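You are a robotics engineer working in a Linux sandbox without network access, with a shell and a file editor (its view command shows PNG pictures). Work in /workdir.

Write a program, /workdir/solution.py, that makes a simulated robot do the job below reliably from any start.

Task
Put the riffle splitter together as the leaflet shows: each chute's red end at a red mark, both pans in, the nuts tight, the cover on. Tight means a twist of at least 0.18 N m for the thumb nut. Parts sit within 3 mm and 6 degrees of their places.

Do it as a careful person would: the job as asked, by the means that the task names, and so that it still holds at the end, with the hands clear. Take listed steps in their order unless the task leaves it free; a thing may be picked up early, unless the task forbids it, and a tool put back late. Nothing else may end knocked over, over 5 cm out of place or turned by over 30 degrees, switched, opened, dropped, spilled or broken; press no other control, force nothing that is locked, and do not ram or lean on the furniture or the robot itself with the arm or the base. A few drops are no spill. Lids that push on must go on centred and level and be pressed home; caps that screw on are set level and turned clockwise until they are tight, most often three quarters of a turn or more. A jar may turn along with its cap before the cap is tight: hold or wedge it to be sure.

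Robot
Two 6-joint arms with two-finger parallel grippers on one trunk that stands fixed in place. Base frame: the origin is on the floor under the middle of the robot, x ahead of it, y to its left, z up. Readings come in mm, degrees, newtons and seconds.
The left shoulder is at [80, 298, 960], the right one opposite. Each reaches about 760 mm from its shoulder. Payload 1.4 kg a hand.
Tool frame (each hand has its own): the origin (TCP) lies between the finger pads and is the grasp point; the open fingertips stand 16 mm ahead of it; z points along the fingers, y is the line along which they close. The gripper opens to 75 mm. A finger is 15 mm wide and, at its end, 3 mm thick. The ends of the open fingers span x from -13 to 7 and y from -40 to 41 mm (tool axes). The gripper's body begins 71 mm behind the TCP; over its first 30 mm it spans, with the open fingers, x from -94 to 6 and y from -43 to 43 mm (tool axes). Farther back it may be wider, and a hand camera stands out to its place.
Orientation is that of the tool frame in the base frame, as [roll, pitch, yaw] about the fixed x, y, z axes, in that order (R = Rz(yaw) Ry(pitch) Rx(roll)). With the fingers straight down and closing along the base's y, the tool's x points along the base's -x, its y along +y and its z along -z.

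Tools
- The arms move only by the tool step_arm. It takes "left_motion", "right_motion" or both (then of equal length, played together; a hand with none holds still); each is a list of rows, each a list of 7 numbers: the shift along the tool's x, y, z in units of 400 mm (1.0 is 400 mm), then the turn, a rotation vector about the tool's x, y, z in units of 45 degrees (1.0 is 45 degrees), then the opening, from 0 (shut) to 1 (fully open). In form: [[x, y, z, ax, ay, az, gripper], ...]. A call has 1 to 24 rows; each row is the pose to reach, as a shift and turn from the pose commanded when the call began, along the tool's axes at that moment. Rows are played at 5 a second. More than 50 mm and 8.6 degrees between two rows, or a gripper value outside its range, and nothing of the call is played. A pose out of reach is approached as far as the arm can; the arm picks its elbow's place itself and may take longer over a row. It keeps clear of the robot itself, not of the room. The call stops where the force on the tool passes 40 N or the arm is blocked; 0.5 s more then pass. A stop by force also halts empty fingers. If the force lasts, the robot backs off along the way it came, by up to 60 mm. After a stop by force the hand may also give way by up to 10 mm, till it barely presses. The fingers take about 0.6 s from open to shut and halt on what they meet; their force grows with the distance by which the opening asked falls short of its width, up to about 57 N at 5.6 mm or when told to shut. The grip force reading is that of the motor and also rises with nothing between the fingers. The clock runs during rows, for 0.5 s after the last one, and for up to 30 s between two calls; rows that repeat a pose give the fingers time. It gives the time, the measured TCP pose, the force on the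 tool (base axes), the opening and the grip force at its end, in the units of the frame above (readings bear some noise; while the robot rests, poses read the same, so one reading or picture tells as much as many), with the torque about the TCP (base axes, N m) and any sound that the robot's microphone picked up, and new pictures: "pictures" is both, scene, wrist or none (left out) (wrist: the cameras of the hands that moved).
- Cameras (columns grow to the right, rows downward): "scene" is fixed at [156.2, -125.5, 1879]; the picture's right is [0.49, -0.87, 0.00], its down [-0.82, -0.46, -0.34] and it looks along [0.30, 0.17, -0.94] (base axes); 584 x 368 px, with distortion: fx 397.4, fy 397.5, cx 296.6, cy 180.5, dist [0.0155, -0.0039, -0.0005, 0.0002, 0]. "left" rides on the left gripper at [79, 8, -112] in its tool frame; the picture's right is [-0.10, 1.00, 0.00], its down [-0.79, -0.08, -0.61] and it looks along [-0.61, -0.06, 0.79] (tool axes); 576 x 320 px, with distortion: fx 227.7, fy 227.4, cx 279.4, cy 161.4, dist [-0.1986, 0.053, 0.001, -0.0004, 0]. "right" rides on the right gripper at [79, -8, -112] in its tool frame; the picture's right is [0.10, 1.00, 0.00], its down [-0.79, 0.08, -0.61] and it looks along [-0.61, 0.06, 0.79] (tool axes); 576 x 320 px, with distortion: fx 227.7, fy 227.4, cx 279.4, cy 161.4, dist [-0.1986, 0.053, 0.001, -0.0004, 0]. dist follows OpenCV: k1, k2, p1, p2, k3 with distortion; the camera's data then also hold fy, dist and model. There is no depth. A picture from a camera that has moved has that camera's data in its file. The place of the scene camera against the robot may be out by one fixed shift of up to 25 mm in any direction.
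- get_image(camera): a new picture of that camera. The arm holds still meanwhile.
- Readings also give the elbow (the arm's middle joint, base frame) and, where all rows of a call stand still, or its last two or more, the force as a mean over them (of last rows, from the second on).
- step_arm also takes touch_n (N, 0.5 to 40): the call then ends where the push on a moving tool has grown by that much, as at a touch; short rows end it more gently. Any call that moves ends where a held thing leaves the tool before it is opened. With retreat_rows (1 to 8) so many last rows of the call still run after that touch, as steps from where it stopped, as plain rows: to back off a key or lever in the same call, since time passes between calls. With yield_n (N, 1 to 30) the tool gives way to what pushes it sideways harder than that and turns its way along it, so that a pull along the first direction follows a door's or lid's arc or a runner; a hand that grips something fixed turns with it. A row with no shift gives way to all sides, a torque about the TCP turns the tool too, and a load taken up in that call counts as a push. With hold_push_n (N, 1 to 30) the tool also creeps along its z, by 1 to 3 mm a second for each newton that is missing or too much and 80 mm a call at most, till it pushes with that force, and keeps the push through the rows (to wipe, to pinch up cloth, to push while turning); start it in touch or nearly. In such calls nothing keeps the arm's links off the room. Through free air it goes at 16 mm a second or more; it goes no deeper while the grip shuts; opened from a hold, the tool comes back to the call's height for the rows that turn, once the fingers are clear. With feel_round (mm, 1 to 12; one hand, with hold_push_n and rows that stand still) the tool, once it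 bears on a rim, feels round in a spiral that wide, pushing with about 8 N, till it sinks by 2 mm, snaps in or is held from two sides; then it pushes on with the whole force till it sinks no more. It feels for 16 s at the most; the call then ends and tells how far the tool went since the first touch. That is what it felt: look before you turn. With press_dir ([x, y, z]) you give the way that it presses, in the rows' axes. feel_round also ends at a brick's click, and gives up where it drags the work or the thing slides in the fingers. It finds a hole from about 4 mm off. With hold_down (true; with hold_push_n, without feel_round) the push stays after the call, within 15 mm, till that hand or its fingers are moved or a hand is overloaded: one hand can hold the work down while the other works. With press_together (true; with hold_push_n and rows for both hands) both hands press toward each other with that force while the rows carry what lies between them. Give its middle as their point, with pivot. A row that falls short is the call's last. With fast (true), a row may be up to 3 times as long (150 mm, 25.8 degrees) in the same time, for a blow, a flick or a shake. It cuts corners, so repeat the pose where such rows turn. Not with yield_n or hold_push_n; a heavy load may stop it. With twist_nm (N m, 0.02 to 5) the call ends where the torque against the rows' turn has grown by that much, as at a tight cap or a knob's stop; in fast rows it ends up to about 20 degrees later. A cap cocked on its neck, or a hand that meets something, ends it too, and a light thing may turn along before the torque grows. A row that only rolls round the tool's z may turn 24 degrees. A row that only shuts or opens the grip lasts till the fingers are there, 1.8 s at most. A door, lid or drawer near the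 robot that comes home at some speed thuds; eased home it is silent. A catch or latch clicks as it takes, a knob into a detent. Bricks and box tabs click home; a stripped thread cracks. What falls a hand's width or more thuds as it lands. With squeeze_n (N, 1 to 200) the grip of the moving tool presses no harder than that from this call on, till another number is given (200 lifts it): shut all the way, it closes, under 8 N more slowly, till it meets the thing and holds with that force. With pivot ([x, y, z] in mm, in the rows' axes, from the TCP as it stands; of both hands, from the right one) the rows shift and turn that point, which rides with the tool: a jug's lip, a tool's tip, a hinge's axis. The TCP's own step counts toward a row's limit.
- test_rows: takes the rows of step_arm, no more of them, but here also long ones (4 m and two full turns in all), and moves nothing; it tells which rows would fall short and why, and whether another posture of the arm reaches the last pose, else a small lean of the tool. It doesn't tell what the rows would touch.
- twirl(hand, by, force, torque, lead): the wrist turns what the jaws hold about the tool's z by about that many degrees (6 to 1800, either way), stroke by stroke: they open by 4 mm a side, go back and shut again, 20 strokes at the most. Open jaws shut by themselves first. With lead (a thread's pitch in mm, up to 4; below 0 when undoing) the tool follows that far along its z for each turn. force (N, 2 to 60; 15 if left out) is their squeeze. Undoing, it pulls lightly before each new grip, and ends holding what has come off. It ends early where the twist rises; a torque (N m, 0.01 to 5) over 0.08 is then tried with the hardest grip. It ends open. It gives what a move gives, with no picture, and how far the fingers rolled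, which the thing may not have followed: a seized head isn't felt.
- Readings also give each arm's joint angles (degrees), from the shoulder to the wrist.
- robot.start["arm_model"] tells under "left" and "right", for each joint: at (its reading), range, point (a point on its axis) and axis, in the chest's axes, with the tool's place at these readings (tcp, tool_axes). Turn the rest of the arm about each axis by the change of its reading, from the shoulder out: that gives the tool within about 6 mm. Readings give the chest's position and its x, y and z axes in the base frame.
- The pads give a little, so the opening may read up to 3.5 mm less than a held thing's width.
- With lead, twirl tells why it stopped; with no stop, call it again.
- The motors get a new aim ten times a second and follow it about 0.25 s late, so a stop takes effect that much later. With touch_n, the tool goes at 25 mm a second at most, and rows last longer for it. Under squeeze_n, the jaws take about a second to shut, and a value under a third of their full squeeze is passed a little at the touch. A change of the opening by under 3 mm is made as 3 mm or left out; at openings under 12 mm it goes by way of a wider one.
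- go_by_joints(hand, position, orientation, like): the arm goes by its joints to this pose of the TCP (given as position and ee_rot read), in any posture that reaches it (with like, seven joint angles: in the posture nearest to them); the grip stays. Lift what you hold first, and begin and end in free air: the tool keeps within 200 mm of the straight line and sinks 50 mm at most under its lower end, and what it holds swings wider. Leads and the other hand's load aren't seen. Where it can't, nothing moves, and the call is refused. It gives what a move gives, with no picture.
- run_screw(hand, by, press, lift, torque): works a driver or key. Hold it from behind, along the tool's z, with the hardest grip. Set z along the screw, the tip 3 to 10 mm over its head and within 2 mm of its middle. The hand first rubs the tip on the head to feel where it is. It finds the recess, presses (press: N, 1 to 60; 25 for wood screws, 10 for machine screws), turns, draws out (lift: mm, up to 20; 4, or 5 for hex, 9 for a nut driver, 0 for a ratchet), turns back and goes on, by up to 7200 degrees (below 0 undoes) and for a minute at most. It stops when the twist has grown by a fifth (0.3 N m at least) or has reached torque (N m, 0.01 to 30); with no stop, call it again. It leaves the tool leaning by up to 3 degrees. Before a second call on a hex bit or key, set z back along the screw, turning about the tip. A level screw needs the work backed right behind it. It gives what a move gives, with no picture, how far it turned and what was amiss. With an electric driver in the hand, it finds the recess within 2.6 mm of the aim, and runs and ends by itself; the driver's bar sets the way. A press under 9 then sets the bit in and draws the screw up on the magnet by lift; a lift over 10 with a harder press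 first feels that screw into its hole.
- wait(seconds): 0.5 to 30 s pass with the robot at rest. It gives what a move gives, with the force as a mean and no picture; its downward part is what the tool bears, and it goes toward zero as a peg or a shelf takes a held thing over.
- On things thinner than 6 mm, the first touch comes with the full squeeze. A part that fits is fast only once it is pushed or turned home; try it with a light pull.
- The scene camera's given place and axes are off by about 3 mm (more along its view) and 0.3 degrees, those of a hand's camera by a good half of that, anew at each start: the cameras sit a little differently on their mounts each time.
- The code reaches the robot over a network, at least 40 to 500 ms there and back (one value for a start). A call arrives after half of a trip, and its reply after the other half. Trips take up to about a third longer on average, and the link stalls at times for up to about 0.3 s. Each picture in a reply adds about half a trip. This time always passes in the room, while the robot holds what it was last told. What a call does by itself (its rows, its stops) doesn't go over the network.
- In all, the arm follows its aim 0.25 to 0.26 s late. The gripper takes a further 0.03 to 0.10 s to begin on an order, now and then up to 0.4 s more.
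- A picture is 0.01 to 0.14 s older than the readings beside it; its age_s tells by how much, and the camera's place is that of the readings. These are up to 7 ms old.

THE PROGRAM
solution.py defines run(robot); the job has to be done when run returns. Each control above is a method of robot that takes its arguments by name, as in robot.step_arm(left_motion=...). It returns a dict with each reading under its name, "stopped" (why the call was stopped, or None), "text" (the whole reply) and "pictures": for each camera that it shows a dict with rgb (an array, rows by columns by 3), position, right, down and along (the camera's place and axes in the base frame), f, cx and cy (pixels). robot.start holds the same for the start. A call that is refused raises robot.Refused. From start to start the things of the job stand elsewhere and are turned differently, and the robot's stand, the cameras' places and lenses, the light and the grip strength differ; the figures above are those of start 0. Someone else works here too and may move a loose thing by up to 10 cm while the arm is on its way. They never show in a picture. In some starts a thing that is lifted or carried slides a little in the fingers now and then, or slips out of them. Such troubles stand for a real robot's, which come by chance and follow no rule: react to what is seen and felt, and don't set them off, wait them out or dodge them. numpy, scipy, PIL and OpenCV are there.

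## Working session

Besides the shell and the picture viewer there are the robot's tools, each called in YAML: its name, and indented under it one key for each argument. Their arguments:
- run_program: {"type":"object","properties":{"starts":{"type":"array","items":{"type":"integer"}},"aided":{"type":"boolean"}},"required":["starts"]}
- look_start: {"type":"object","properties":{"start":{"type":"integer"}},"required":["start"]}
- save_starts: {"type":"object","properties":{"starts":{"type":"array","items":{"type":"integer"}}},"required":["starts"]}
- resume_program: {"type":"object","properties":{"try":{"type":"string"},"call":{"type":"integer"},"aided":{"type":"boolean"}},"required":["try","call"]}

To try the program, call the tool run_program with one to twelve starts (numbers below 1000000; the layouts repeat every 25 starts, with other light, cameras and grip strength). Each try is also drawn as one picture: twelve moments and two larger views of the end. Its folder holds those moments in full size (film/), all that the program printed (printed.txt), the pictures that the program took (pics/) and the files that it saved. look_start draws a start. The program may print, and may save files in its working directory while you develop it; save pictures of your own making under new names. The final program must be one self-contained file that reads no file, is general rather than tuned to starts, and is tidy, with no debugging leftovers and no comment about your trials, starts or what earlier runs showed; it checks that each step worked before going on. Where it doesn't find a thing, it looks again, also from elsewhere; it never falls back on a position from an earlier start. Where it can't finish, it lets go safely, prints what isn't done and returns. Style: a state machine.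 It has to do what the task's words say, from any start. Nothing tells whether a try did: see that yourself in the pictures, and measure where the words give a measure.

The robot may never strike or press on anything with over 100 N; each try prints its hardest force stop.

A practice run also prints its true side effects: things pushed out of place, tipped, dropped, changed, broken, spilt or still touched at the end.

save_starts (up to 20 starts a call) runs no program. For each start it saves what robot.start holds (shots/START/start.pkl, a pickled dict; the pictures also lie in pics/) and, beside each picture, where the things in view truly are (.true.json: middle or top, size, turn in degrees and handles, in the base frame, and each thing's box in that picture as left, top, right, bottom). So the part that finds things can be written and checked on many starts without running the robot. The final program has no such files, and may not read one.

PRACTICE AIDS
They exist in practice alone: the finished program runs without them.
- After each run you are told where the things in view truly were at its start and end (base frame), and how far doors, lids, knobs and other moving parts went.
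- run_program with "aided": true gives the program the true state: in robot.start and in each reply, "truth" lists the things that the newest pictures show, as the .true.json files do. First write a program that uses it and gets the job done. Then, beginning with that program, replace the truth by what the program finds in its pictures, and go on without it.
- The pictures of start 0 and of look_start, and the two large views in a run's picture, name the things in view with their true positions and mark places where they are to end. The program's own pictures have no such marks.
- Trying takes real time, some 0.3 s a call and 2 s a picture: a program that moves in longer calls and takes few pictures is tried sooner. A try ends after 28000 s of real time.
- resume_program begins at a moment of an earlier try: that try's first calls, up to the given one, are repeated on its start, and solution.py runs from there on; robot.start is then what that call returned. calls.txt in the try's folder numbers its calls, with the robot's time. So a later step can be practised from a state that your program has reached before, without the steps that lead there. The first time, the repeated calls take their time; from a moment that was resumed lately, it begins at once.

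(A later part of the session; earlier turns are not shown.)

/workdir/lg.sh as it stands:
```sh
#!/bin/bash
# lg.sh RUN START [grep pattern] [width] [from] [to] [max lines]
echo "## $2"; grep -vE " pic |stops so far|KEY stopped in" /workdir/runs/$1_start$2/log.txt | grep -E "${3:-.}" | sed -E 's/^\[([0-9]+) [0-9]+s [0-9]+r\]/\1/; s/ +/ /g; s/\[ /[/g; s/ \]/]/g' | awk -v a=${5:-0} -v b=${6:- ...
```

```bash
cd /workdir && cat src/h_arm.py src/c_parts.py
```

```text
# ---------------------------------------------------------------- moving an arm
# Each joint trails its command by a sag, and by a play against the way it last moved; commands lead by as much.
# Both have a fixed part (degrees) and one that grows with the lever of the hand's weight (degrees per metre).

SAG = np.array([[0, .18, -.35, 0, .03, -.03], [0, .84, -.87, 1.07, 1.4, 0]])
PLAY = np.array([[.28, .17, .39, .58, .59, .61], [0, 2.87, 1.43, 3.32, 7.88, 0]])
ROUGH = np.array([.1, .22, .32, .28, .13, .14])             # degrees by which the lag varies from move to move
STIFFNESS = np.radians([80, 80, 80, 10, 10, 10])            # N m per degree
HAND_MIDDLE = (-30, 0, -110)
WEIGHT = dict(chute=.75, pan=2.05, hopper=3.2, cover=1.7, nut=.1)       # N
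RUB_PRESS, RUB_ROWS = 1.8, 22                               # N, and rows between two checks
JOINT_SETS = [np.array(chosen, bool) for chosen in product((0, 1), repeat=6)][1:]
DETOURS = ((30, 0, 0), (55, 0, 0), (100, 0, 0), (45, 25, 0), (70, 45, 0), (130, 70, 0), (20, 70, 0), (190, 130, 0),
           (25, 0, 70), (25, 0, -70), (40, 30, 120), (40, 30, -120))                  # up, back, to the left
FULL_WIDTH = 75.0


class Trouble(Exception):
    """A step did not work out; the scene has to be looked at again."""


class Stopped(Trouble):
    """The robot ended a move early."""


def read_pose(reply, side):
    T = shift(*reply[side + '_position'])
    T[:3, :3] = Rotation.from_euler('xyz', reply[side + '_ee_rot'], degrees=True).as_matrix()
    return T


def camera_pose(picture):
    T = shift(*picture['position'])
    T[:3, :3] = Rotation.from_matrix(np.array([picture['right'], picture['down'], picture['along']]).T).as_matrix()
    return T


def blend(A, B, share):
    return nudge(A, gap(A, B) * share)


def eased(count):
    """Shares of a way that starts briskly and ends slowly."""
    t = np.arange(1, count + 1) / count
    return t * (1 + t - t * t) if count > 2 else t


class Arm(Limb):
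    def __init__(self, robot, belief, side):
        self.robot, self.side = robot, side
        mount = inv(read_pose(robot.start, side)) @ camera_pose(robot.start['pictures'][side])
        super().__init__(belief, 1 if side == 'left' else -1, mount)
        self.heading, self.trim, self.chance = np.zeros(6), np.zeros(6), np.random.default_rng(0)
        self.take(robot.start)
        self.command, self.opening = self.q.copy(), self.width
        self.parked, self.fixed, self.strained, self.grip = False, False, False, None

    # -- talking to the robot

    def take(self, reply):
        q = joints_for(self.sign, read_pose(reply, self.side))
        listed = np.array(reply[self.side + '_joint angles'], float)[[0, 1, 3, 4, 5, 6]]
        self.read(q if np.abs(q - listed).max() < 1 else listed, self.heading)
        self.width, self.reply = reply[self.side + '_width'], reply
        self.picture = (reply.get('pictures') or {}).get(self.side)

    def view(self):
        picture = self.picture or self.robot.get_image(camera=self.side)['pictures'][self.side]
        self.picture = None
        return View(picture, self.mount(), self.width)

    def send(self, rows, look=False, **options):
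        """Plays rows, each a joint command and an opening; long ones are split."""
        rows = [(np.clip(command, LIMITS[:, 0] + 1, LIMITS[:, 1] - 1), opening) for command, opening in rows]
        while rows:
            back, motion, last = inv(chain(self.sign, self.command)[0]), [], self.command
            while rows and len(motion) < 24:
                command, opening = rows[0]
                step = gap(chain(self.sign, last)[0], chain(self.sign, command)[0])
                count = int(max(np.linalg.norm(step[:3]) / 44, np.linalg.norm(step[3:]) / 7.6)) + 1
                last, rows = last + (command - last) / count, rows[count == 1:]
                T = back @ chain(self.sign, last)[0]
                motion.append(np.r_[T[:3, 3] / 400, rotvec(T) / 45, min(opening / FULL_WIDTH, 1)].tolist())
            if look and not rows:
                options['pictures'] = 'wrist'
            reply = self.robot.step_arm(**{self.side + '_motion': motion}, **options)
            self.command, self.opening = last, opening
            for arm in self.belief.limbs:
                arm.take(reply)
            if reply['stopped']:
                self.command, self.trim = self.q.copy(), np.zeros(6)
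                raise Stopped('the %s arm stopped: %s' % (self.side, reply['stopped']))
            if any('out of reach' in key for key in reply):            # the robot has given up its aim and just holds the arm
                self.command = self.q + self.sag(self.q)
                if np.abs(last - self.q).max() > 9:
                    raise Stopped('the %s arm falls short' % self.side)

    def levers(self, q, point):
        """The lever in metres about each joint of a weight at this point of the tool."""
        tool, axes, points = chain(self.sign, q)
        return np.sum(axes * np.cross(apply(tool, point) - points, EZ), 1) / 1000

    def sag(self, q):
        return SAG[0] + SAG[1] * self.levers(q, HAND_MIDDLE)

    def lag(self, q, heading):
        load, own = self.load(), self.levers(q, HAND_MIDDLE)
        bend = WEIGHT[load.kind] * self.levers(q, apply(load.pose, load.shape.middle)) / STIFFNESS if load else 0
        return self.trim + bend + SAG[0] + SAG[1] * own + heading * (PLAY[0] + PLAY[1] * np.abs(own) + 0.1 * np.abs(bend))

    def finger_rows(self, opening):
        """Rows that work the fingers alone; before they let go, the arm stops pressing and bearing."""
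        if self.opening < 1 and self.width > 0.9 and opening > 0:
            return [(self.q + self.sag(self.q), width) for width in (0, 0, opening)]
        return [(self.command, opening)]

    def fingers(self, opening, **options):
        self.send(self.finger_rows(opening), **options)

    def follow(self, path, opening=None, fingers=None, free=True, press=0.0, **options):
        """Leads the joints through the readings of path, and by press beyond; free says that nothing is touched at its end.

        The fingers go to opening on the way, or to fingers before it.
        """
        lead = [] if fingers is None else self.finger_rows(fingers)
        opening = next(value for value in (fingers, opening, self.opening) if value is not None)
        before, slack = self.q, self.q + self.lag(self.q, 0.8 * self.heading) if self.strained else self.command
        at, command, commands, first = before, slack, [], np.zeros(6)
        for q in path:
            moving = np.abs(q - at) > 0.03
            self.heading = np.where(moving, np.sign(q - at), self.heading)
            first = np.where((first == 0) & moving, self.heading, first) if len(commands) < 3 else first
            command, at = np.where(moving, q + self.lag(q, self.heading), command), np.where(moving, q, at)
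            commands.append(command)
        taut = before + self.lag(before, 0.8 * first)
        taut, self.strained = np.where(first * (taut - slack) > 0, taut, slack), not free
        self.send(lead + [(command + press, opening) for command in [taut] + commands + commands[-1:]], **options)
        self.learn(self.q - before, free)

    def learn(self, moved, free):
        """Takes what a free move fell short as lag, and after a long move partly as an error in the command itself."""
        keep = np.exp(-np.linalg.norm(moved) / 25)
        self.trim = self.trim * keep
        if free:
            miss = self.command - self.q - self.lag(self.q, self.heading)
            miss *= (moved * self.heading > 0.03) | (miss * self.heading > 0)
            error = (1 - keep) * (0.06 * miss + 0.6 * (miss - miss.clip(-1, 1)))
            if np.abs(miss).max() > 1.2: note('  lagged', miss.round(1), round(keep, 1))  # DEV
            self.command = self.command - error
            self.trim += 0.35 * (miss - error).clip(-0.8, 0.8)

    # -- what the hand may meet

    def load(self):
        return next((part for part in self.belief.parts if part.holder is self), None)

    def gripping(self):
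        """Whether the shut fingers are as far apart as the grip is wide."""
        return max(0.9, self.grip.width - 4.5) < self.width < self.grip.width + 2.5

    def pieces(self, pose, width):
        load = self.load()
        return hand_pieces(self.sign, pose, width) + ([(load.shape, pose @ load.pose)] if load else [])

    def obstacles(self, *without):
        others = [piece for arm in self.belief.limbs if arm is not self for piece in arm.pieces(arm.where(), arm.width)]
        parts = [(part.shape, part.where()) for part in self.belief.parts if part not in without and not isinstance(part.holder, Limb)]
        return others + parts + self.belief.walls + self.belief.unknown

    def room(self, poses):
        return joint_room(self.joints(poses))

    # -- long ways

    def leg(self, a, b, pace):
        """Readings from a to b, about pace mm apart."""
        way = gap(self.where(a), self.where(b))
        count = int(max(np.linalg.norm(way[:3]), 5 * np.linalg.norm(way[3:]), 4 * np.abs(b - a).max()) / pace) + 1
        return [a + (b - a) * share for share in eased(count)]

    def waypoints(self, goal):
        """Readings to choose a way from, and for each the end (0 or 1) that it is a short step from."""
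        nodes, ends = [self.q, goal], [-1, -1]
        for end in (0, 1):
            pose = self.where(nodes[end])
            home = unit([*(np.array([60, 300 * self.sign]) - pose[:2, 3]), 0])
            for up, back, aside in DETOURS:
                nodes.append(self.joints(shift(*(home * back + up * EZ + aside * EY)) @ pose))
                ends.append(end)
        for share, rise in self.chance.uniform((0, 20), (1, 200), (70, 2)):
            between = self.where(self.q + (goal - self.q) * share)
            nodes.append(self.joints(nudge(between, self.chance.normal((-rise / 2, 0, rise, 0, 0, 0), (50, 40, 0, 5, 10, 12)))))
            ends.append(-1)
        keep = [i for i, q in enumerate(nodes) if i < 2 or joint_room(q) > 1.5]
        return np.array([nodes[i] for i in keep]), np.array(ends)[keep]

    def route(self, goal, width):
        """Readings along the shortest way to goal that keeps clear of everything."""
        obstacles, width = self.obstacles(), max(width, self.width)

        def room(q, enough):
            return clearance(self.pieces(self.where(q), width), obstacles, enough)

        def clear(a, b, margin):
            steps = self.leg(a, b, 16)[:-1]
            return all(room(q, margin) >= margin for q in steps[2::4] + steps[::4] + steps[1::2])

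        for wanted in (22, 14, 14, 8, 8):
            nodes, ends = self.waypoints(goal)
            rooms = np.array([room(q, wanted) for q in nodes])
            margins = np.full((len(nodes), len(nodes)), float(wanted))
            for end in (0, 1):
                margins[end, ends == end] = margins[ends == end, end] = min(rooms[end], 14) - 3
            if np.abs(goal - self.q).max() < 8:
                margins[0, 1] = min(*rooms[:2], 14) - 3
            costs = np.linalg.norm((nodes[:, None] - nodes) * (7, 6, 5, 4, 3, 3), axis=2) + 40
            costs[np.minimum.outer(rooms, rooms) < margins] = 0
            known = set()
            for _ in range(120):
                onward = dijkstra(costs.T, indices=1, return_predecessors=True)[1]
                if onward[0] < 0:
                    break
                legs = [(0, onward[0])]
                while legs[-1][1] != 1:
                    legs.append((legs[-1][1], onward[legs[-1][1]]))
                for i, j in set(legs) - known:
                    if not clear(nodes[i], nodes[j], margins[i, j]):
                        costs[i, j] = 0
                        break
                    known.add((i, j))
                else:
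                    return [q for i, j in legs for q in self.leg(nodes[i], nodes[j], 36)]
        raise Trouble('no free way for the %s arm' % self.side)

    def viewpoint(self, point, yaw, lean, distance):
        """The free pose that points the fingers at point most nearly in this way."""
        obstacles = self.obstacles()
        options = product(range(-90, 91, 15), range(0, 56, 8), (1, 1.3, 1.7, 2.2))
        for y, l, k in sorted(options, key=lambda o: abs(o[0] - yaw) / 30 + abs(o[1] - lean) / 15 + 2 * o[2]):
            pose = hold(point, y, l) @ shift(z=-k * distance)
            if self.room(pose) > 4 and clearance(self.pieces(pose, self.width), obstacles, 28) >= 28:
                return pose
        raise Trouble('no place for the %s camera' % self.side)

    def travel(self, pose, opening=None, look=False):
        if self.room(pose) < 0:
            raise Trouble("out of the %s arm's reach" % self.side)
        path = self.route(self.joints(pose), opening or 0)
        self.parked = False
        self.follow(path, opening, look=look)

    def park(self):
        if not self.parked:
            self.travel(hold((250, 420 * self.sign, 250), 0, 0))
            self.parked = True

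    # -- short ways

    def glide(self, goal, pace=6, **options):
        """Goes straight to goal, about pace mm a row, or as far as the arm reaches."""
        here = self.where()
        way = gap(here, goal)
        count = int(max(np.linalg.norm(way[:3]), np.linalg.norm(way[3:]) * 4) / pace) + 1
        path = list(takewhile(lambda q: joint_room(q) > 0, (self.joints(blend(here, goal, s)) for s in eased(count))))
        self.follow(path or [self.q], **options)

    def rise(self, height, **options):
        """Goes straight up, drawing back only as far as the reach demands."""
        here = self.where()
        home = unit([*(np.array([60, 300 * self.sign]) - here[:2, 3]), 0])
        goals = [shift(*(home * back + height * EZ)) @ here for back in (0, 3, 6, 10, 15, 25)]
        self.glide(next((goal for goal in goals if self.room(goal) > 1), goals[0]), 8, **options)


class Guide:
    """Steers a pose that rides on the tool, or on the part in it, to goals that are given on another part."""

    def __init__(self, arm, carrier, point, base, tolerance):
        self.arm, self.carrier, self.point, self.base, self.tolerance = arm, carrier, point, base, np.array(tolerance)

    def where(self):
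        return inv(self.base.where()) @ self.carrier.where() @ self.point

    def tool(self, goal):
        return self.base.where() @ goal @ inv(self.carrier.where() @ self.point) @ self.arm.where()

    def miss(self, goal):
        """The way to goal, along the goal's axes."""
        return gap(inv(goal) @ self.where(), SAME)

    def outlook(self, goal, q):
        """The miss that is left at the readings q, and how it shrinks with each joint, both in tolerances."""
        arm, local = self.arm, inv(self.base.where() @ goal)
        pose = local @ arm.where(q) @ inv(arm.where()) @ self.carrier.where() @ self.point
        _, axes, points = chain(arm.sign, q + arm.hidden())
        rates = twists(axes @ local[:3, :3].T, apply(local, points - arm.belief.height * EZ) - pose[:3, 3])
        return gap(pose, SAME) / self.tolerance, rates / self.tolerance[:, None]

    def steer(self, goal, **options):
        """One short step to goal, made with those joints that promise to end nearest to it."""
        def solve(miss, rates, chosen):
            rates = rates * chosen
            return np.linalg.solve(rates.T @ rates + 0.005 * np.eye(6), rates.T @ miss)

        def cost(miss, step):
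            return miss @ miss + np.sum((rates * ROUGH * np.where(step * arm.heading > 0, 0.3, 0.7) * (step != 0)) ** 2)

        arm = self.arm
        wanted, rates = self.outlook(goal, arm.q)
        steps = sorted((solve(wanted, rates, chosen) for chosen in JOINT_SETS), key=lambda step: cost(wanted - rates @ step, step))
        steps = [step + solve(*self.outlook(goal, arm.q + step), step != 0) for step in steps[:6]] + steps
        steps = list(islice((step for step in steps if joint_room(arm.q + step) > 0), 6)) or [np.zeros(6)]
        best = min(steps, key=lambda step: cost(self.outlook(goal, arm.q + step)[0], step))
        arm.follow(arm.leg(arm.q, arm.q + best, 2.5), **options)

    def height(self):
        return self.where()[2, 3]

    def settle(self, goal, slack, tries=5):
        """Steers until each part of the miss is within slack."""
        for _ in range(tries):
            if np.all(np.abs(self.miss(goal)) < slack):
                break
            self.steer(goal)

    def trace(self, goals, **options):
        """Passes through goals, one a row."""
        path = [self.arm.joints(self.tool(goal)) for goal in goals]
        self.arm.follow([q for q in path if joint_room(q) > 0] or [self.arm.q], **options)

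    def slide(self, goals, **options):
        """Passes through goals in small steps, in touch with something."""
        legs = [(a, b, int(np.linalg.norm(gap(a, b) * (1, 1, 1, 2.5, 1, 2.5)) / 3) + 2) for a, b in zip([self.where(), *goals], goals)]
        self.trace([blend(a, b, share) for a, b, count in legs for share in np.linspace(0, 1, count)[1:]], free=False, **options)

    def rub(self, at, sweep, depth, calls=2):
        """Presses lightly and sweeps over at(slow, fast), as far either way as sweep says, until it is below depth."""
        point = (inv(self.arm.where()) @ self.carrier.where() @ self.point)[:3, 3]
        press = -RUB_PRESS * self.arm.levers(self.arm.q, point) / STIFFNESS
        for angles in np.linspace(0, 2 * np.pi, calls * RUB_ROWS).reshape(calls, -1):
            if self.height() < depth:
                break
            slow, fast = np.arcsin(np.sin(angles)) * 2 / np.pi, np.sin((3 * calls + 0.5) * angles)
            before = self.miss(at(0, 0))  # DEV
            self.trace([at(*offsets) for offsets in np.c_[slow, fast] * sweep], free=False, press=press)
            note('    rub', sweep, round(fast[-1], 1), before[:3].round(1), self.miss(at(0, 0))[:3].round(1))  # DEV

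# ---------------------------------------------------------------- the parts
# Each part has its origin in the middle of its underside, z up. The frame, the pans, the hopper and
# the cover are long in y; a chute is long in x, with its red end toward +x.

COUNTS = dict(hopper=1, cover=1, pan=2, chute=10, nut=2)
PLATE_TOP, RIM_TOP, SLOT_FLOOR, RAIL_TOP, SHELF_TOP, STUD_TOP = 7.4, 15.5, 62.0, 92.5, 113.3, 131.0
SLOT_PITCH, BAY_X, STUD_Y = 18.03, 61.2, 128.3
CHUTE_END, PAN_END, PLUG = 26.0, 87.0, (42, 90)   # half lengths, and half sizes of the cover's plug
NUT_SEAT, NUT_LOOSE, COVER_SEAT = 117.4, 123.3, 151.3
FLIP = shift(z=25) @ ry(90) @ rz(180) @ shift(z=-25)    # swaps a chute's open top and its red end, which look much alike


def frame_shape():
    s = Shape()
    s.box((-100, 100), (-142, 142), (6.6, PLATE_TOP), BLUE)
    s.box((-30, 30), (-89.2, 89.2), (SLOT_FLOOR - 1, SLOT_FLOOR), STEEL)
    for k in (1, -1):
        s.box((-29.3, 29.3), (k * 89.2, k * 94.4), (PLATE_TOP, SHELF_TOP), BLUE)
        s.box((-15.9, 15.9), (k * 94.4, k * 142.3), (SHELF_TOP - 7, SHELF_TOP), BLUE)
        s.box((k * 93, k * 97), (-93, 93), (PLATE_TOP, RIM_TOP), BLUE)
        s.box((-93, 93), (k * 89, k * 93), (PLATE_TOP, RIM_TOP), BLUE, False)
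        s.rod((0, k * STUD_Y, SHELF_TOP), (0, k * STUD_Y, STUD_TOP), 3.3, STEEL)
        s.rod((0, k * STUD_Y, 8), (0, k * STUD_Y, 107), 5, STEEL, False)
        inner, outer, low = k * 27, k * 29.1, 86.2
        s.box((inner, outer), (-89.2, 89.2), (low, RAIL_TOP), STEEL, False)
        for y in k * SLOT_PITCH * np.arange(4.5, -4, -2):
            for end in (1, -1):
                s.mark((inner, y + end * 5.8, RAIL_TOP), (outer, y + end * 5.8, RAIL_TOP), end * EY, EZ)
                s.mark((outer, y + end * 5.8, low), (outer, y + end * 5.8, RAIL_TOP), end * EY, k * EX)
            s.mark((inner, y - 4, RAIL_TOP), (inner, y + 4, RAIL_TOP), -k * EX, EZ)
            s.mark((outer, y - 4, low), (outer, y + 4, low), -EZ, k * EX)
    for y in SLOT_PITCH * np.arange(-4, 5):
        s.box((-27, 27), (y - .8, y + .8), (SLOT_FLOOR, 92), STEEL, False)
        s.rim((-24, y, 92), (24, y, 92))
    return s


def chute_shape():
    s = Shape()
    s.box((-25.9, 25.9), (-7.3, 7.3), (0, 50), STEEL, LOWER)
    s.box((18.5, 26), (-5.75, 5.75), (42.5, 50.1), RED, False)
    for k in (1, -1):
        s.rim((-24, k * 6.45, 50), (16, k * 6.45, 50))
        s.mark((19, k * 5.75, 50), (25.5, k * 5.75, 50), k * EY, EZ)
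    s.mark((18.5, -4.5, 50), (18.5, 4.5, 50), -EX, EZ)
    s.mark((25.8, -4.5, 50), (25.8, 4.5, 50), EX, EZ)
    s.rim((-25.1, -4.5, 50), (-25.1, 4.5, 50))
    return s


def toppled_shape():
    """A chute that may lie any way up: a plain box, with a red patch on each of the faces that meet at the red corner."""
    s = Shape()
    s.box((-25.5, 25.5), (-7.3, 7.3), (-.5, 50.5), STEEL)
    s.box((18.2, 25.6), (-5.75, 5.75), (43.2, 50.6), RED, False)
    for T in (SAME, FLIP):
        for a, b, out in (((19, 5.75), (25, 5.75), EY), ((19, -5.75), (25, -5.75), -EY), ((18.2, -4.5), (18.2, 4.5), -EX)):
            s.mark(*apply(T, [(*a, 50.5), (*b, 50.5)]), T[:3, :3] @ out, T[:3, 2])
    return s


def flat_shape():
    """The edges of a chute that lies on its side, of which only the upper face stands out."""
    s = Shape()
    for k in (1, -1):
        s.sheet([(x, k * 7.3, z) for x, z in ((-25.5, -.5), (25.5, -.5), (25.5, 50.5), (-25.5, 50.5))], k * EY)
    return s


def pan_shape():
    s = Shape(border=RIM, foot=RIM_TOP + 3)
    s.tub((29.3, PAN_END), (29.6, PAN_END), (0, 42), 1.2, LOWER)
    s.box((-29.3, 29.3), (-PAN_END, PAN_END), (0, 1), STEEL, False)
    s.rims_round(29, 86.4, 42, RIM)
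    return s


def hopper_shape():
    s = Shape()
    s.tub((26.3, 94), (46.1, 94.2), (0, 37.5), 2, LOWER)
    s.tub((46.1, 94.2), (46.1, 94.2), (37.5, 46), 2, False)
    for k in (1, -1):
        s.box((-15.5, 15.5), (k * 94, k * 142), (0, 3.8), STEEL)
    s.rims_round(45.1, 93.2, 46, RIDGE)
    return s


def cover_shape():
    s = Shape()
    s.box((-47, 47), (-95, 95), (9, 9.5), STEEL)
    s.rod((0, 0, 20.4), (0, 0, 33), 12.4, BLACK)
    s.rod((0, 0, 9.5), (0, 0, 20.4), 6, BLACK, False)
    s.box((-PLUG[0], PLUG[0]), (-PLUG[1], PLUG[1]), (0, 9), STEEL, False)
    return s


def nut_shape():
    s = Shape()
    s.rod((0, 0, 6), (0, 0, 16), 13, BLACK)
    s.rod((0, 0, 0), (0, 0, 6), 7, BLACK, False)
    return s


def leaflet_shape():
    """The leaflet leans back; its origin is the middle of its foot."""
    s = Shape(60)
    s.block([(x, y, z) for z, near in ((0, 0), (280, 101)) for x, y in ((near, -210), (110, -210), (110, 210), (near, 210))],
            STEEL, False)
    return s


SHAPES = dict(frame=frame_shape(), chute=chute_shape(), pan=pan_shape(), hopper=hopper_shape(), cover=cover_shape(),
              nut=nut_shape(), leaflet=leaflet_shape(), toppled=toppled_shape(), flat=flat_shape())


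def lift(shape, pose):
    """The height of the highest corner of a part's underside."""
    return apply(pose, corners_of(*zip(shape.low[:2], shape.high[:2]), (0,)))[:, 2].max()


def finger_corners(width, side):
    """Corners of a finger's hull in the tool frame."""
    steps = ((16, -3, 3), (-10, -27, 7.6), (-40, -55, 19.6), (-55, -94, 25), (-71, -94, 25))
    return np.array([(x, side * (width / 2 + y), z) for z, back, thick in steps for x in (6, back) for y in (0, thick)])


def finger_shape(side):
    s = Shape(7)
    steps = ((16, -8, 3), (-12.5, -29, 7.3), (-40, -55, 18.7), (-58, -94, 20))
    rings = [[(6.5, 0, z), (back, 0, z), (back, side * thick, z), (6.5, side * thick, z)] for z, back, thick in steps]
    for lower, upper in zip(rings, rings[1:]):
        s.block(lower + upper, BLACK, False)
    return s


def palm_shape():
    """The gripper's body and the wrist, with some room to spare."""
    s = Shape(14)
    s.box((-97, 8), (-45, 45), (-104, -53), BLACK, False)
    s.rod((-44, 0, -104), (-44, 0, -205), 38, BLACK, False)
    return s


def camera_shape(sign):
    s = Shape(12)
    s.box((69, 105), (9 * sign - 18, 9 * sign + 18), (-140, -102), BLACK, False)
    s.rod((-10, 0, -122), (72, 0, -122), 11, BLACK, False)
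    return s


FINGERS = {side: finger_shape(side) for side in (1, -1)}
CAMERAS = {sign: camera_shape(sign) for sign in (1, -1)}
PALM = palm_shape()


def hand_pieces(sign, tool, width):
    return ([(FINGERS[side], tool @ shift(y=side * width / 2)) for side in (1, -1)]
            + [(PALM, tool), (CAMERAS[sign], tool)])
```

```bash
cd /workdir && cat t72.py t69.py t24.py rp.py; ./lg.sh 026 522 "." 170 0 110 70
```

```text
exec(open('/workdir/rp.py').read())
def note(*a): pass
for run,name in (('026_start504','0080_RECOVER'),('026_start522','0057_CHOOSE')):
    J,R,T=resume(run,name,0)
    view=View(loaded(T[0])['pictures']['left'],J.arms[0].mount(),0.)
    for pan in [p for p in J.parts('pan') if p.holder is J.frame]:
      for first in J.arms:
        t0=time.time(); o=J.viewpoints(pan,view,first)
        print(run,pan.pose[0,3].round(),first.side,round(time.time()-t0,1),[(a.side,len(pan.edges(view,p@a.mount())[0]),(inv(J.frame.pose)@p@(0,0,16,1))[:3].round().astype(int).tolist()) for a,p in o])
exec(open('/workdir/rp.py').read())
def note(*a): pass
J,R,T=resume('026_start510','0441_CHOOSE',0)
P=J.planner()
for p in J.belief.parts:
    if not p.seat: print(p.kind,p.where()[:3,3].round(),round(yaw_of(p.where())))
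c=[p for p in J.parts('nut') if not p.seat][0]; G=GRIPS['nut']
print([a.errors[:6].round(1) for a in J.arms], J.belief.height)
tk=P.takes(c); print(len(tk))
for cost,a,i in tk[:12]:
    t=c.where()@G[i].pose; pcs=hand_pieces(a.sign,t,G[i].opening); obs=[(o.shape,o.where()) for o in J.belief.parts if o is not c]
    print(round(cost,1),a.side,i,round(a.room(t),1),round(P.take_cost(a,c,G[i]),1),[round(clearance([pc],J.belief.walls,30),1) for pc in pcs],[round(clearance([pc],obs,30),1) for pc in pcs])
a=J.arms[1]; tools=c.where()@np.array([g.pose for g in G]); r=a.room(tools); r2=a.room(shift(z=HOVER)@tools)
for i in np.argsort(-r)[:6]: print(i,r[i].round(1),r2[i].round(1),a.joints(tools[i]).round(),tools[i][2,:3].round(2))
print('bench',J.bench.pose[:3,3].round(),yaw_of(J.bench.pose),J.bench.half,'leaflet',J.belief.walls[1][1][:3,3],yaw_of(J.belief.walls[1][1]))
print(ROOM[10]); print(room_of(10)[1].round(2))
im=np.zeros((*CELLS,3),np.uint8); b=J.bench; im[b.seen>0]=(90,90,90); im[b.bare>0]=(40,80,160); im[b.bare>.4*b.seen]=(60,140,255)
def P2(p): c=((p[...,:2]-CORNER)/CELL); return c[...,::-1].round().astype(np.int32)
L=J.belief.walls[1][1]; cv2.polylines(im,[P2(apply(L,np.array([(0,-210,0),(110,-210,0),(110,210,0),(0,210,0.)])))],True,(0,255,0))
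x,y=b.half; cv2.polylines(im,[P2(apply(b.pose,np.array([(x,y,0),(x,-y,0),(-x,-y,0),(-x,y,0.)])))],True,(255,255,255))
cv2.circle(im,tuple(int(v) for v in P2(c.pose[:3,3])),6,(255,0,255))
im=cv2.resize(im[::-1,::-1],None,fx=1.3,fy=1.3)
o=[cv2.resize(cv2.imread(f'/workdir/runs/026_start510/obs/{i:03d}.jpg'),(552,307)) for i in (7,8)]
o=np.hstack(o); im=im[:,:o.shape[1]]; cv2.imwrite('/workdir/tmp/a.png',np.vstack([im,o]))
exec(open('/workdir/replay.py').read())
def world(st):
    R=type('R',(),{})(); R.start=pickle.load(open(f'/workdir/shots/{st%25}/start.pkl','rb'))
    E=Eyes(R); B=E.belief; f=[x for x in sorted(glob.glob(f'/workdir/runs/0*_start{st}/state.pkl')) if int(x.split('/')[3][:3])<18]
    if f:
        S=pickle.load(open(f[-1],'rb')); parts=S['parts']; E.bench.pose,E.bench.half=S['bench']; leaf=S['leaflet']; B.height=S['height']
        for a,e in zip(E.arms,S['errors']): a.errors=e; a.errors[DRIFT]=0
    else:
        parts=sorted(truth_parts(st),key=lambda p:p[0]!='frame'); r=ROOM[st]; leaf=room_of(st)[1]
        E.bench.pose,E.bench.half=flat(r['back']-241,r['right']+530,0,0),np.array([241.,530])
    for k,T in parts: B.add(k,T,RESTING)
    E.frame=B.parts[0]; B.walls=[E.bench.walls(),(SHAPES['leaflet'],leaf)]
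    for a in E.arms: a.q=a.joints(hold((250,420*a.sign,250),0,0)); a.width=20
    return E
def gname(m):
    T=m.grip.pose; z=T[:3,2]; return 'lean%d'%round(np.degrees(np.arcsin(T[2,0])*-1)) 
def play(st,routes=True):
    E=world(st); out=[]; t0=time.time()
    def go(arm,pose,w):
        if not routes: arm.q=arm.joints(pose); return
        try: arm.route(arm.joints(pose),w)
        except Trouble: out.append('NOROUTE')
        arm.q=arm.joints(pose)
    STEPS=leaflet_steps(True)
    for step in [s for s in STEPS if s[0].kind in os.environ.get("K","pan chute hopper nut cover")]:
        seats=list(step); n=0
        while seats and any(p.seat is None for p in E.parts(seats[0].kind)):
            n+=1; P=Planner(E.arms,E.frame,E.bench,Counter()); m=P.next_move(seats,STEPS[1] if step is STEPS[0] else [])
            if m is None or n>2*len(step)+4: out.append('FAIL-'+seats[0].name.replace(' ','')); [setattr(p,'seat',1) for p in [q for q in E.parts(seats[0].kind) if q.seat is None][:len(seats)]]; break
            out.append('%s%s%s:%.1f'%(m.part.kind[0] if m.part.kind!='cover' else 'k',m.arm.side[0].upper(),'' if m.seat else '>',m.cost)+('p' if m.along else ''))
            for a in E.arms:
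                if a is not m.arm: a.q=a.joints(hold((250,420*a.sign,250),0,0))
            a=m.arm; go(a,shift(z=HOVER)@m.part.where()@m.grip.pose,m.grip.opening)
            m.part.put(a,a.where()@inv(m.grip.pose),RESTING); a.width=m.grip.width; m.part.seat=None
            if m.seat:
                go(a,E.frame.where()@way_in(m.part.kind,m.goal,grip_end(m.goal,m.grip),m.along)[0]@m.grip.pose,0)
                m.part.put(E.frame,E.frame.where()@m.goal,RESTING); m.part.seat=m.seat; seats=[s for s in seats if s is not m.seat]
            else:
                go(a,shift(z=HOVER)@m.goal@m.grip.pose,0); m.part.put(None,m.goal,RESTING)
            a.q=a.joints(shift(z=HOVER)@m.part.where()@m.grip.pose) if a.room(shift(z=HOVER)@m.part.where()@m.grip.pose)>0 else a.q
    print(st,'%.0fs'%(time.time()-t0),' '.join(out),flush=True)
if __name__=='__main__':
    for st in sys.argv[1:]: play(int(st),False)
# offline replay of a run from a saved state; replies come from the tape whatever is asked
import os
os.environ['DEVLOG']='/dev/null'; os.environ['DEVOBS']='/workdir/runs/tmp/obs'
exec(open('/workdir/replay.py').read()); exec(open('/workdir/devlog.py').read())
dump_job=lambda *a:None
class End(Exception): pass
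class Taped:
    Refused=KeyError
    def __init__(s,T,n,last): s.T,s.n,s.last_n,s.clock=T,n,last,0; s.start=T[0]
    def nxt(s,**k):
        s.n+=1
        if s.n>s.last_n: raise End
        return loaded(s.T[s.n])
    step_arm=get_image=nxt
def resume(run,name,last):
    T=tape(run); f=glob.glob(f'/workdir/runs/{run}/states/{name}*')[0]
    R=ROB[0]=Taped(T,int(os.path.basename(f)[:4]),last); J=load_job(f,R)
    return J,R,T
def walk(J,T,n0,n1,each):
    """Feeds replies n0+1..n1 to the arms; each(n,arm) is called for those with a picture."""
    for n in range(n0+1,n1+1):
        for arm in J.arms:
            if arm.side+'_position' in T[n]:
                if np.abs(joints_for(arm.sign,read_pose(T[n],arm.side))-arm.q).max()>.01 or arm.side in (T[n].get('pictures') or {}) or abs(T[n][arm.side+'_width']-arm.width)>1:
                    head(arm,T[n])
                    if arm.picture: each(n,arm)
import sys; LOG=sys.stdout
## 522
0 == SURVEY
10 try hopper [418. -356. 0.] 161 0.65 0.4 [1.18] 0
10 found hopper [418. -356. 0.] 177 0
10 try cover [567. -288. 0.] 39 0.95 0.55 [1.09] 0
10 found cover [568. -287. -0.] -5 0
10 try chute [396. 140. 0.] 33 0.52 0.4 [2.71 2.31] 0
10 found chute [397. 139. -0.] 69 0
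11 try nut [690. -252. 0.] 18 0.94 0.4 [1.4] 0
11 try nut [744. -259. 0.] 16 0.94 0.4 [1.42] 0
11 found nut [690. -251. 0.] 0 0
11 found nut [743. -260. -0.] 0 0
14 try pan [656. 499. 0.] 58 0.43 0.72 [0.76] 0
14 try pan [585. 387. 0.] 45 0.62 0.72 [0.72] 0
14 try pan [659. 503. 0.] 58 0.47 0.72 [0.76] 0
14 try pan [483. 343. 0.] 64 0.34 0.72 [0.72] 0
14 try pan [581. 326. 0.] 33 1.0 0.72 [1.08] 0
14 found pan [581. 324. -0.] -3 0
14 try chute [442. 471. 0.] 35 0.77 0.4 [2.71 2.3] 0
14 try chute [381. 270. 0.] 39 0.67 0.4 [2.7 2.29] 0
14 try chute [391. 195. 0.] 42 0.45 0.4 [2.62 2.34] 0
14 try chute [440. 418. 0.] 37 0.62 0.4 [2.78 2.11] 0
14 try chute [378. 235. 0.] 39 0.59 0.4 [2.79 2.13] 0
14 try chute [500. 323. 0.] 37 0.59 0.4 [3. 2.1] 0
14 try chute [423. 345. 0.] 42 0.52 0.4 [2.77 2.13] 0
14 try chute [506. 360. 0.] 31 0.61 0.4 [3.03 2.07] 0
14 found chute [442. 473. 0.] -1 0
14 found chute [380. 271. 0.] 179 0
14 found chute [394. 196. 0.] 161 0
14 found chute [442. 416. -0.] 135 0
14 found chute [377. 236. 0.] 178 0
14 found chute [500. 323. -0.] -16 0
14 found chute [421. 344. -0.] 4 0
14 found chute [505. 361. -0.] -3 0
15 try pan [722. 374. 0.] 66 0.95 0.72 [1.13] 0
15 found pan [722. 374. 0.] -23 0
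16 try chute [460. 259. 0.] 40 0.6 0.4 [2.92 2.14] 0
16 found chute [459. 261. -0.] -111 0
16 == CHOOSE
16 MOVE pan [582. 323. 0.] left to far pan cost 4.3 lean 30 along 78.0
16 == TAKE
19 lagged [-0. 0.6 1.3 0.7 0.7 0.] 0.8
23 take [-3.7 0.5 -0.5 0.1 -0.1 -0.1] width 2.4 98 0.34
24 refit pan 144 0.43 140 0.87
24 held [16.4 -0.2 2.9 -0.4 -1.2 0.2] 140 0.87
24 == FIT
25 lagged [-0.4 0. -0. 0. -0.1 -1.3] 0.1
25 held [15. -0.3 3. -0.3 0.2 -0.5] 80 0.95
27 held [14.9 -0.3 3.1 -0.4 0. -0.6] 31 0.81
28 held [16.3 0.3 2.1 0.4 -0. 0.3] 45 0.89
28 front [-1.6 -1.4 0.7 -0.7 1.1 0.7] 0.0
29 held [16.2 0.3 2.2 0.3 0.2 0.4] 46 0.93
29 rear [-8.3 0.5 -6.4 0.7 1.3 -0.5] 7.0 19.3
31 == CHECK
31 seat far pan [1.4 77.4 7.6 3.7 0.6 -0.8] 51 0.76 13.5
31 seat far pan [1.4 77.4 7.6 3.7 0.6 -0.8] 51 0.76 13.5
31 == PUSH
31 push left 0.61 [61.2 87. 33.]
35 pushed 40 42.4 [0.4 42.3 6.1 3.2 0.2 0.] 42 0.55
36 pushed 10 13.2 [0.6 14.1 4.8 2.7 -0.2 -0.2] 21 0.48
37 pushed 0 3.2 [0.6 3.6 5. 2.9 -0.2 -0.2] 12 0.58
38 pushed -1.5 0.7 [-0.1 0.6 -0.1 -0. 0. 0.] 10 0.5
39 pushed -3 0.1 [-0. 0.5 -0.4 -0.3 0. 0.] 8 0.75
40 pushed -5 -0.7 [-0.1 -0.7 -0.2 -0.1 0. 0.1] 8 0.5
42 == CHECK
43 refit pan 37 0.68 41 0.95
43 refit pan 41 0.95 39 0.92
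43 refit pan 41 0.95 41 0.68
43 refit pan 41 0.95 54 0.52
43 refit pan 41 0.95 55 0.55
43 refit pan 41 0.95 28 0.89
```

```bash
cd /workdir && ./lg.sh 026 522 "." 170 43 130 60 | grep -v refit; grep -n "def truth" -A22 devlog.py
```

```text
## 522
43 seat far pan [5.8 -1.4 5.5 -1.5 -1.5 2.6] 41 0.95 8.5
44 seat far pan [5.1 -0.4 6.6 -0.8 -1. 2.4] 38 1.0 8.3
44 seat far pan [5.1 -0.4 6.6 -0.8 -1. 2.4] 38 1.0 8.3
44 TROUBLE the pan is not in its seat
44 == RECOVER
44 == CHOOSE
44 MOVE pan [723. 374. -0.] left to near pan cost 1.8 lean 38 along 0.0
44 == TAKE
49 take [-2.4 0.9 -2.1 -0.6 -0.3 0.2] width 2.4 93 0.92
50 held [2. -0.1 2.6 -0.2 -0.5 0.2] 133 0.86
50 == FIT
52 held [1.1 -0.4 3.1 -0.5 -0.5 -0.1] 141 0.93
53 held [1.1 -0.4 3.1 -0.5 -0.4 -0.2] 141 0.92
54 held [0.3 -0.1 3.7 -0.1 -0.3 0.3] 118 0.88
54 front [-2. 0.5 -0.8 -0.3 -0.9 1.7] 1.2
55 held [0.7 -0.3 3.4 -0.3 -0.3 0.] 92 0.96
55 rear [-1.9 -1.8 -1.1 0.3 0.1 0.4] 1.1 2.1
57 == CHECK
57 seat near pan [1. 1. 0.8 0. -0.4 -0.5] 114 0.96 1.0
57 seat near pan [1. 1. 0.8 0. -0.4 -0.5] 114 0.96 1.0
57 seat near pan [1. 1. 0.8 0. -0.4 -0.5] 114 0.96 1.0
57 == CHOOSE
57 == SEARCH
57 missing []
57 == CHOOSE
57 == CHECK
58 relock 0.18 [('frame', 174, 0.87), ('hopper', 38, 0.63), ('cover', 49, 0.96), ('pan', 112, 0.97)]
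59 seat far pan [6. -0.9 5.8 -0.9 -2. 2.6] 41 0.93 8.4
60 seat far pan [6.1 -1.1 5.7 -1. -2.7 2.7] 40 0.9 8.7
61 seat far pan [6.1 -0.6 6.4 -0.6 -2.5 2.6] 33 1.0 8.7
61 seat far pan [6.1 -0.6 6.4 -0.6 -2.5 2.6] 33 1.0 8.7
61 TROUBLE the pan is not in its seat
61 == RECOVER
61 == CHOOSE
61 == SEARCH
61 missing []
61 == CHOOSE
61 == CHECK
62 seat far pan [6.1 -0.6 6.5 -0.5 -2.5 2.5] 33 1.0 8.6
63 seat far pan [6.4 -0.9 7. -0.4 -2.8 2.9] 42 1.0 9.1
64 seat far pan [5.9 -1.2 5.9 -0.8 -3.3 2.8] 40 1.0 9.0
65 seat far pan [5.9 -0.5 6.7 -0.5 -2.8 2.8] 31 1.0 8.9
65 seat far pan [5.9 -0.5 6.7 -0.5 -2.8 2.8] 31 1.0 8.9
65 TROUBLE the pan is not in its seat
65 == RECOVER
65 == CHOOSE
65 == SEARCH
65 missing []
65 == CHOOSE
65 == CHECK
66 seat far pan [5.7 -0.4 6.7 -0.5 -2.7 2.8] 31 1.0 8.9
67 seat far pan [5.9 -0.4 6.4 -0.8 -2.8 2.9] 41 1.0 9.2
70:def truth(J,part):
71-    """truth against belief, on the frame"""
72-    t=getattr(ROB[0],'truth',None)
73-    if not t: return
74-    things=t['things'] if isinstance(t,dict) else t
75-    fr=[x for x in things if x['name']=='splitter frame']
76-    if fr: ROB[0].fr=fr[0]
77-    fr=getattr(ROB[0],'fr',None)
78-    if not fr: return
79-    yaw=wrap(fr['yaw']+90,180); by=yaw_of(J.frame.where()); yaw=np.clip(by,yaw-.5,yaw+.5)
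80-    F=inv(flat(*fr['centre'][:2],740,yaw)); mine=inv(J.frame.where())@part.where(); c=apply(mine,(0,0,part.shape.high[2]/2))
81-    cands=[(apply(F,x['centre']),x) for x in things if KIND.get(x['name'])==part.kind]
82-    if not cands: return
83-    p,x=min(cands,key=lambda o:np.linalg.norm(o[0]-c))
84-    note('    TRUE',p.round(1),'yaw',round(wrap(x['yaw']+90-yaw,180),1),'tilt',x['tilt'],'| err',(c-p).round(1),'yaw',round(wrap(yaw_of(mine),180),1),'tilt',round(tilt_of(mine),1))
```

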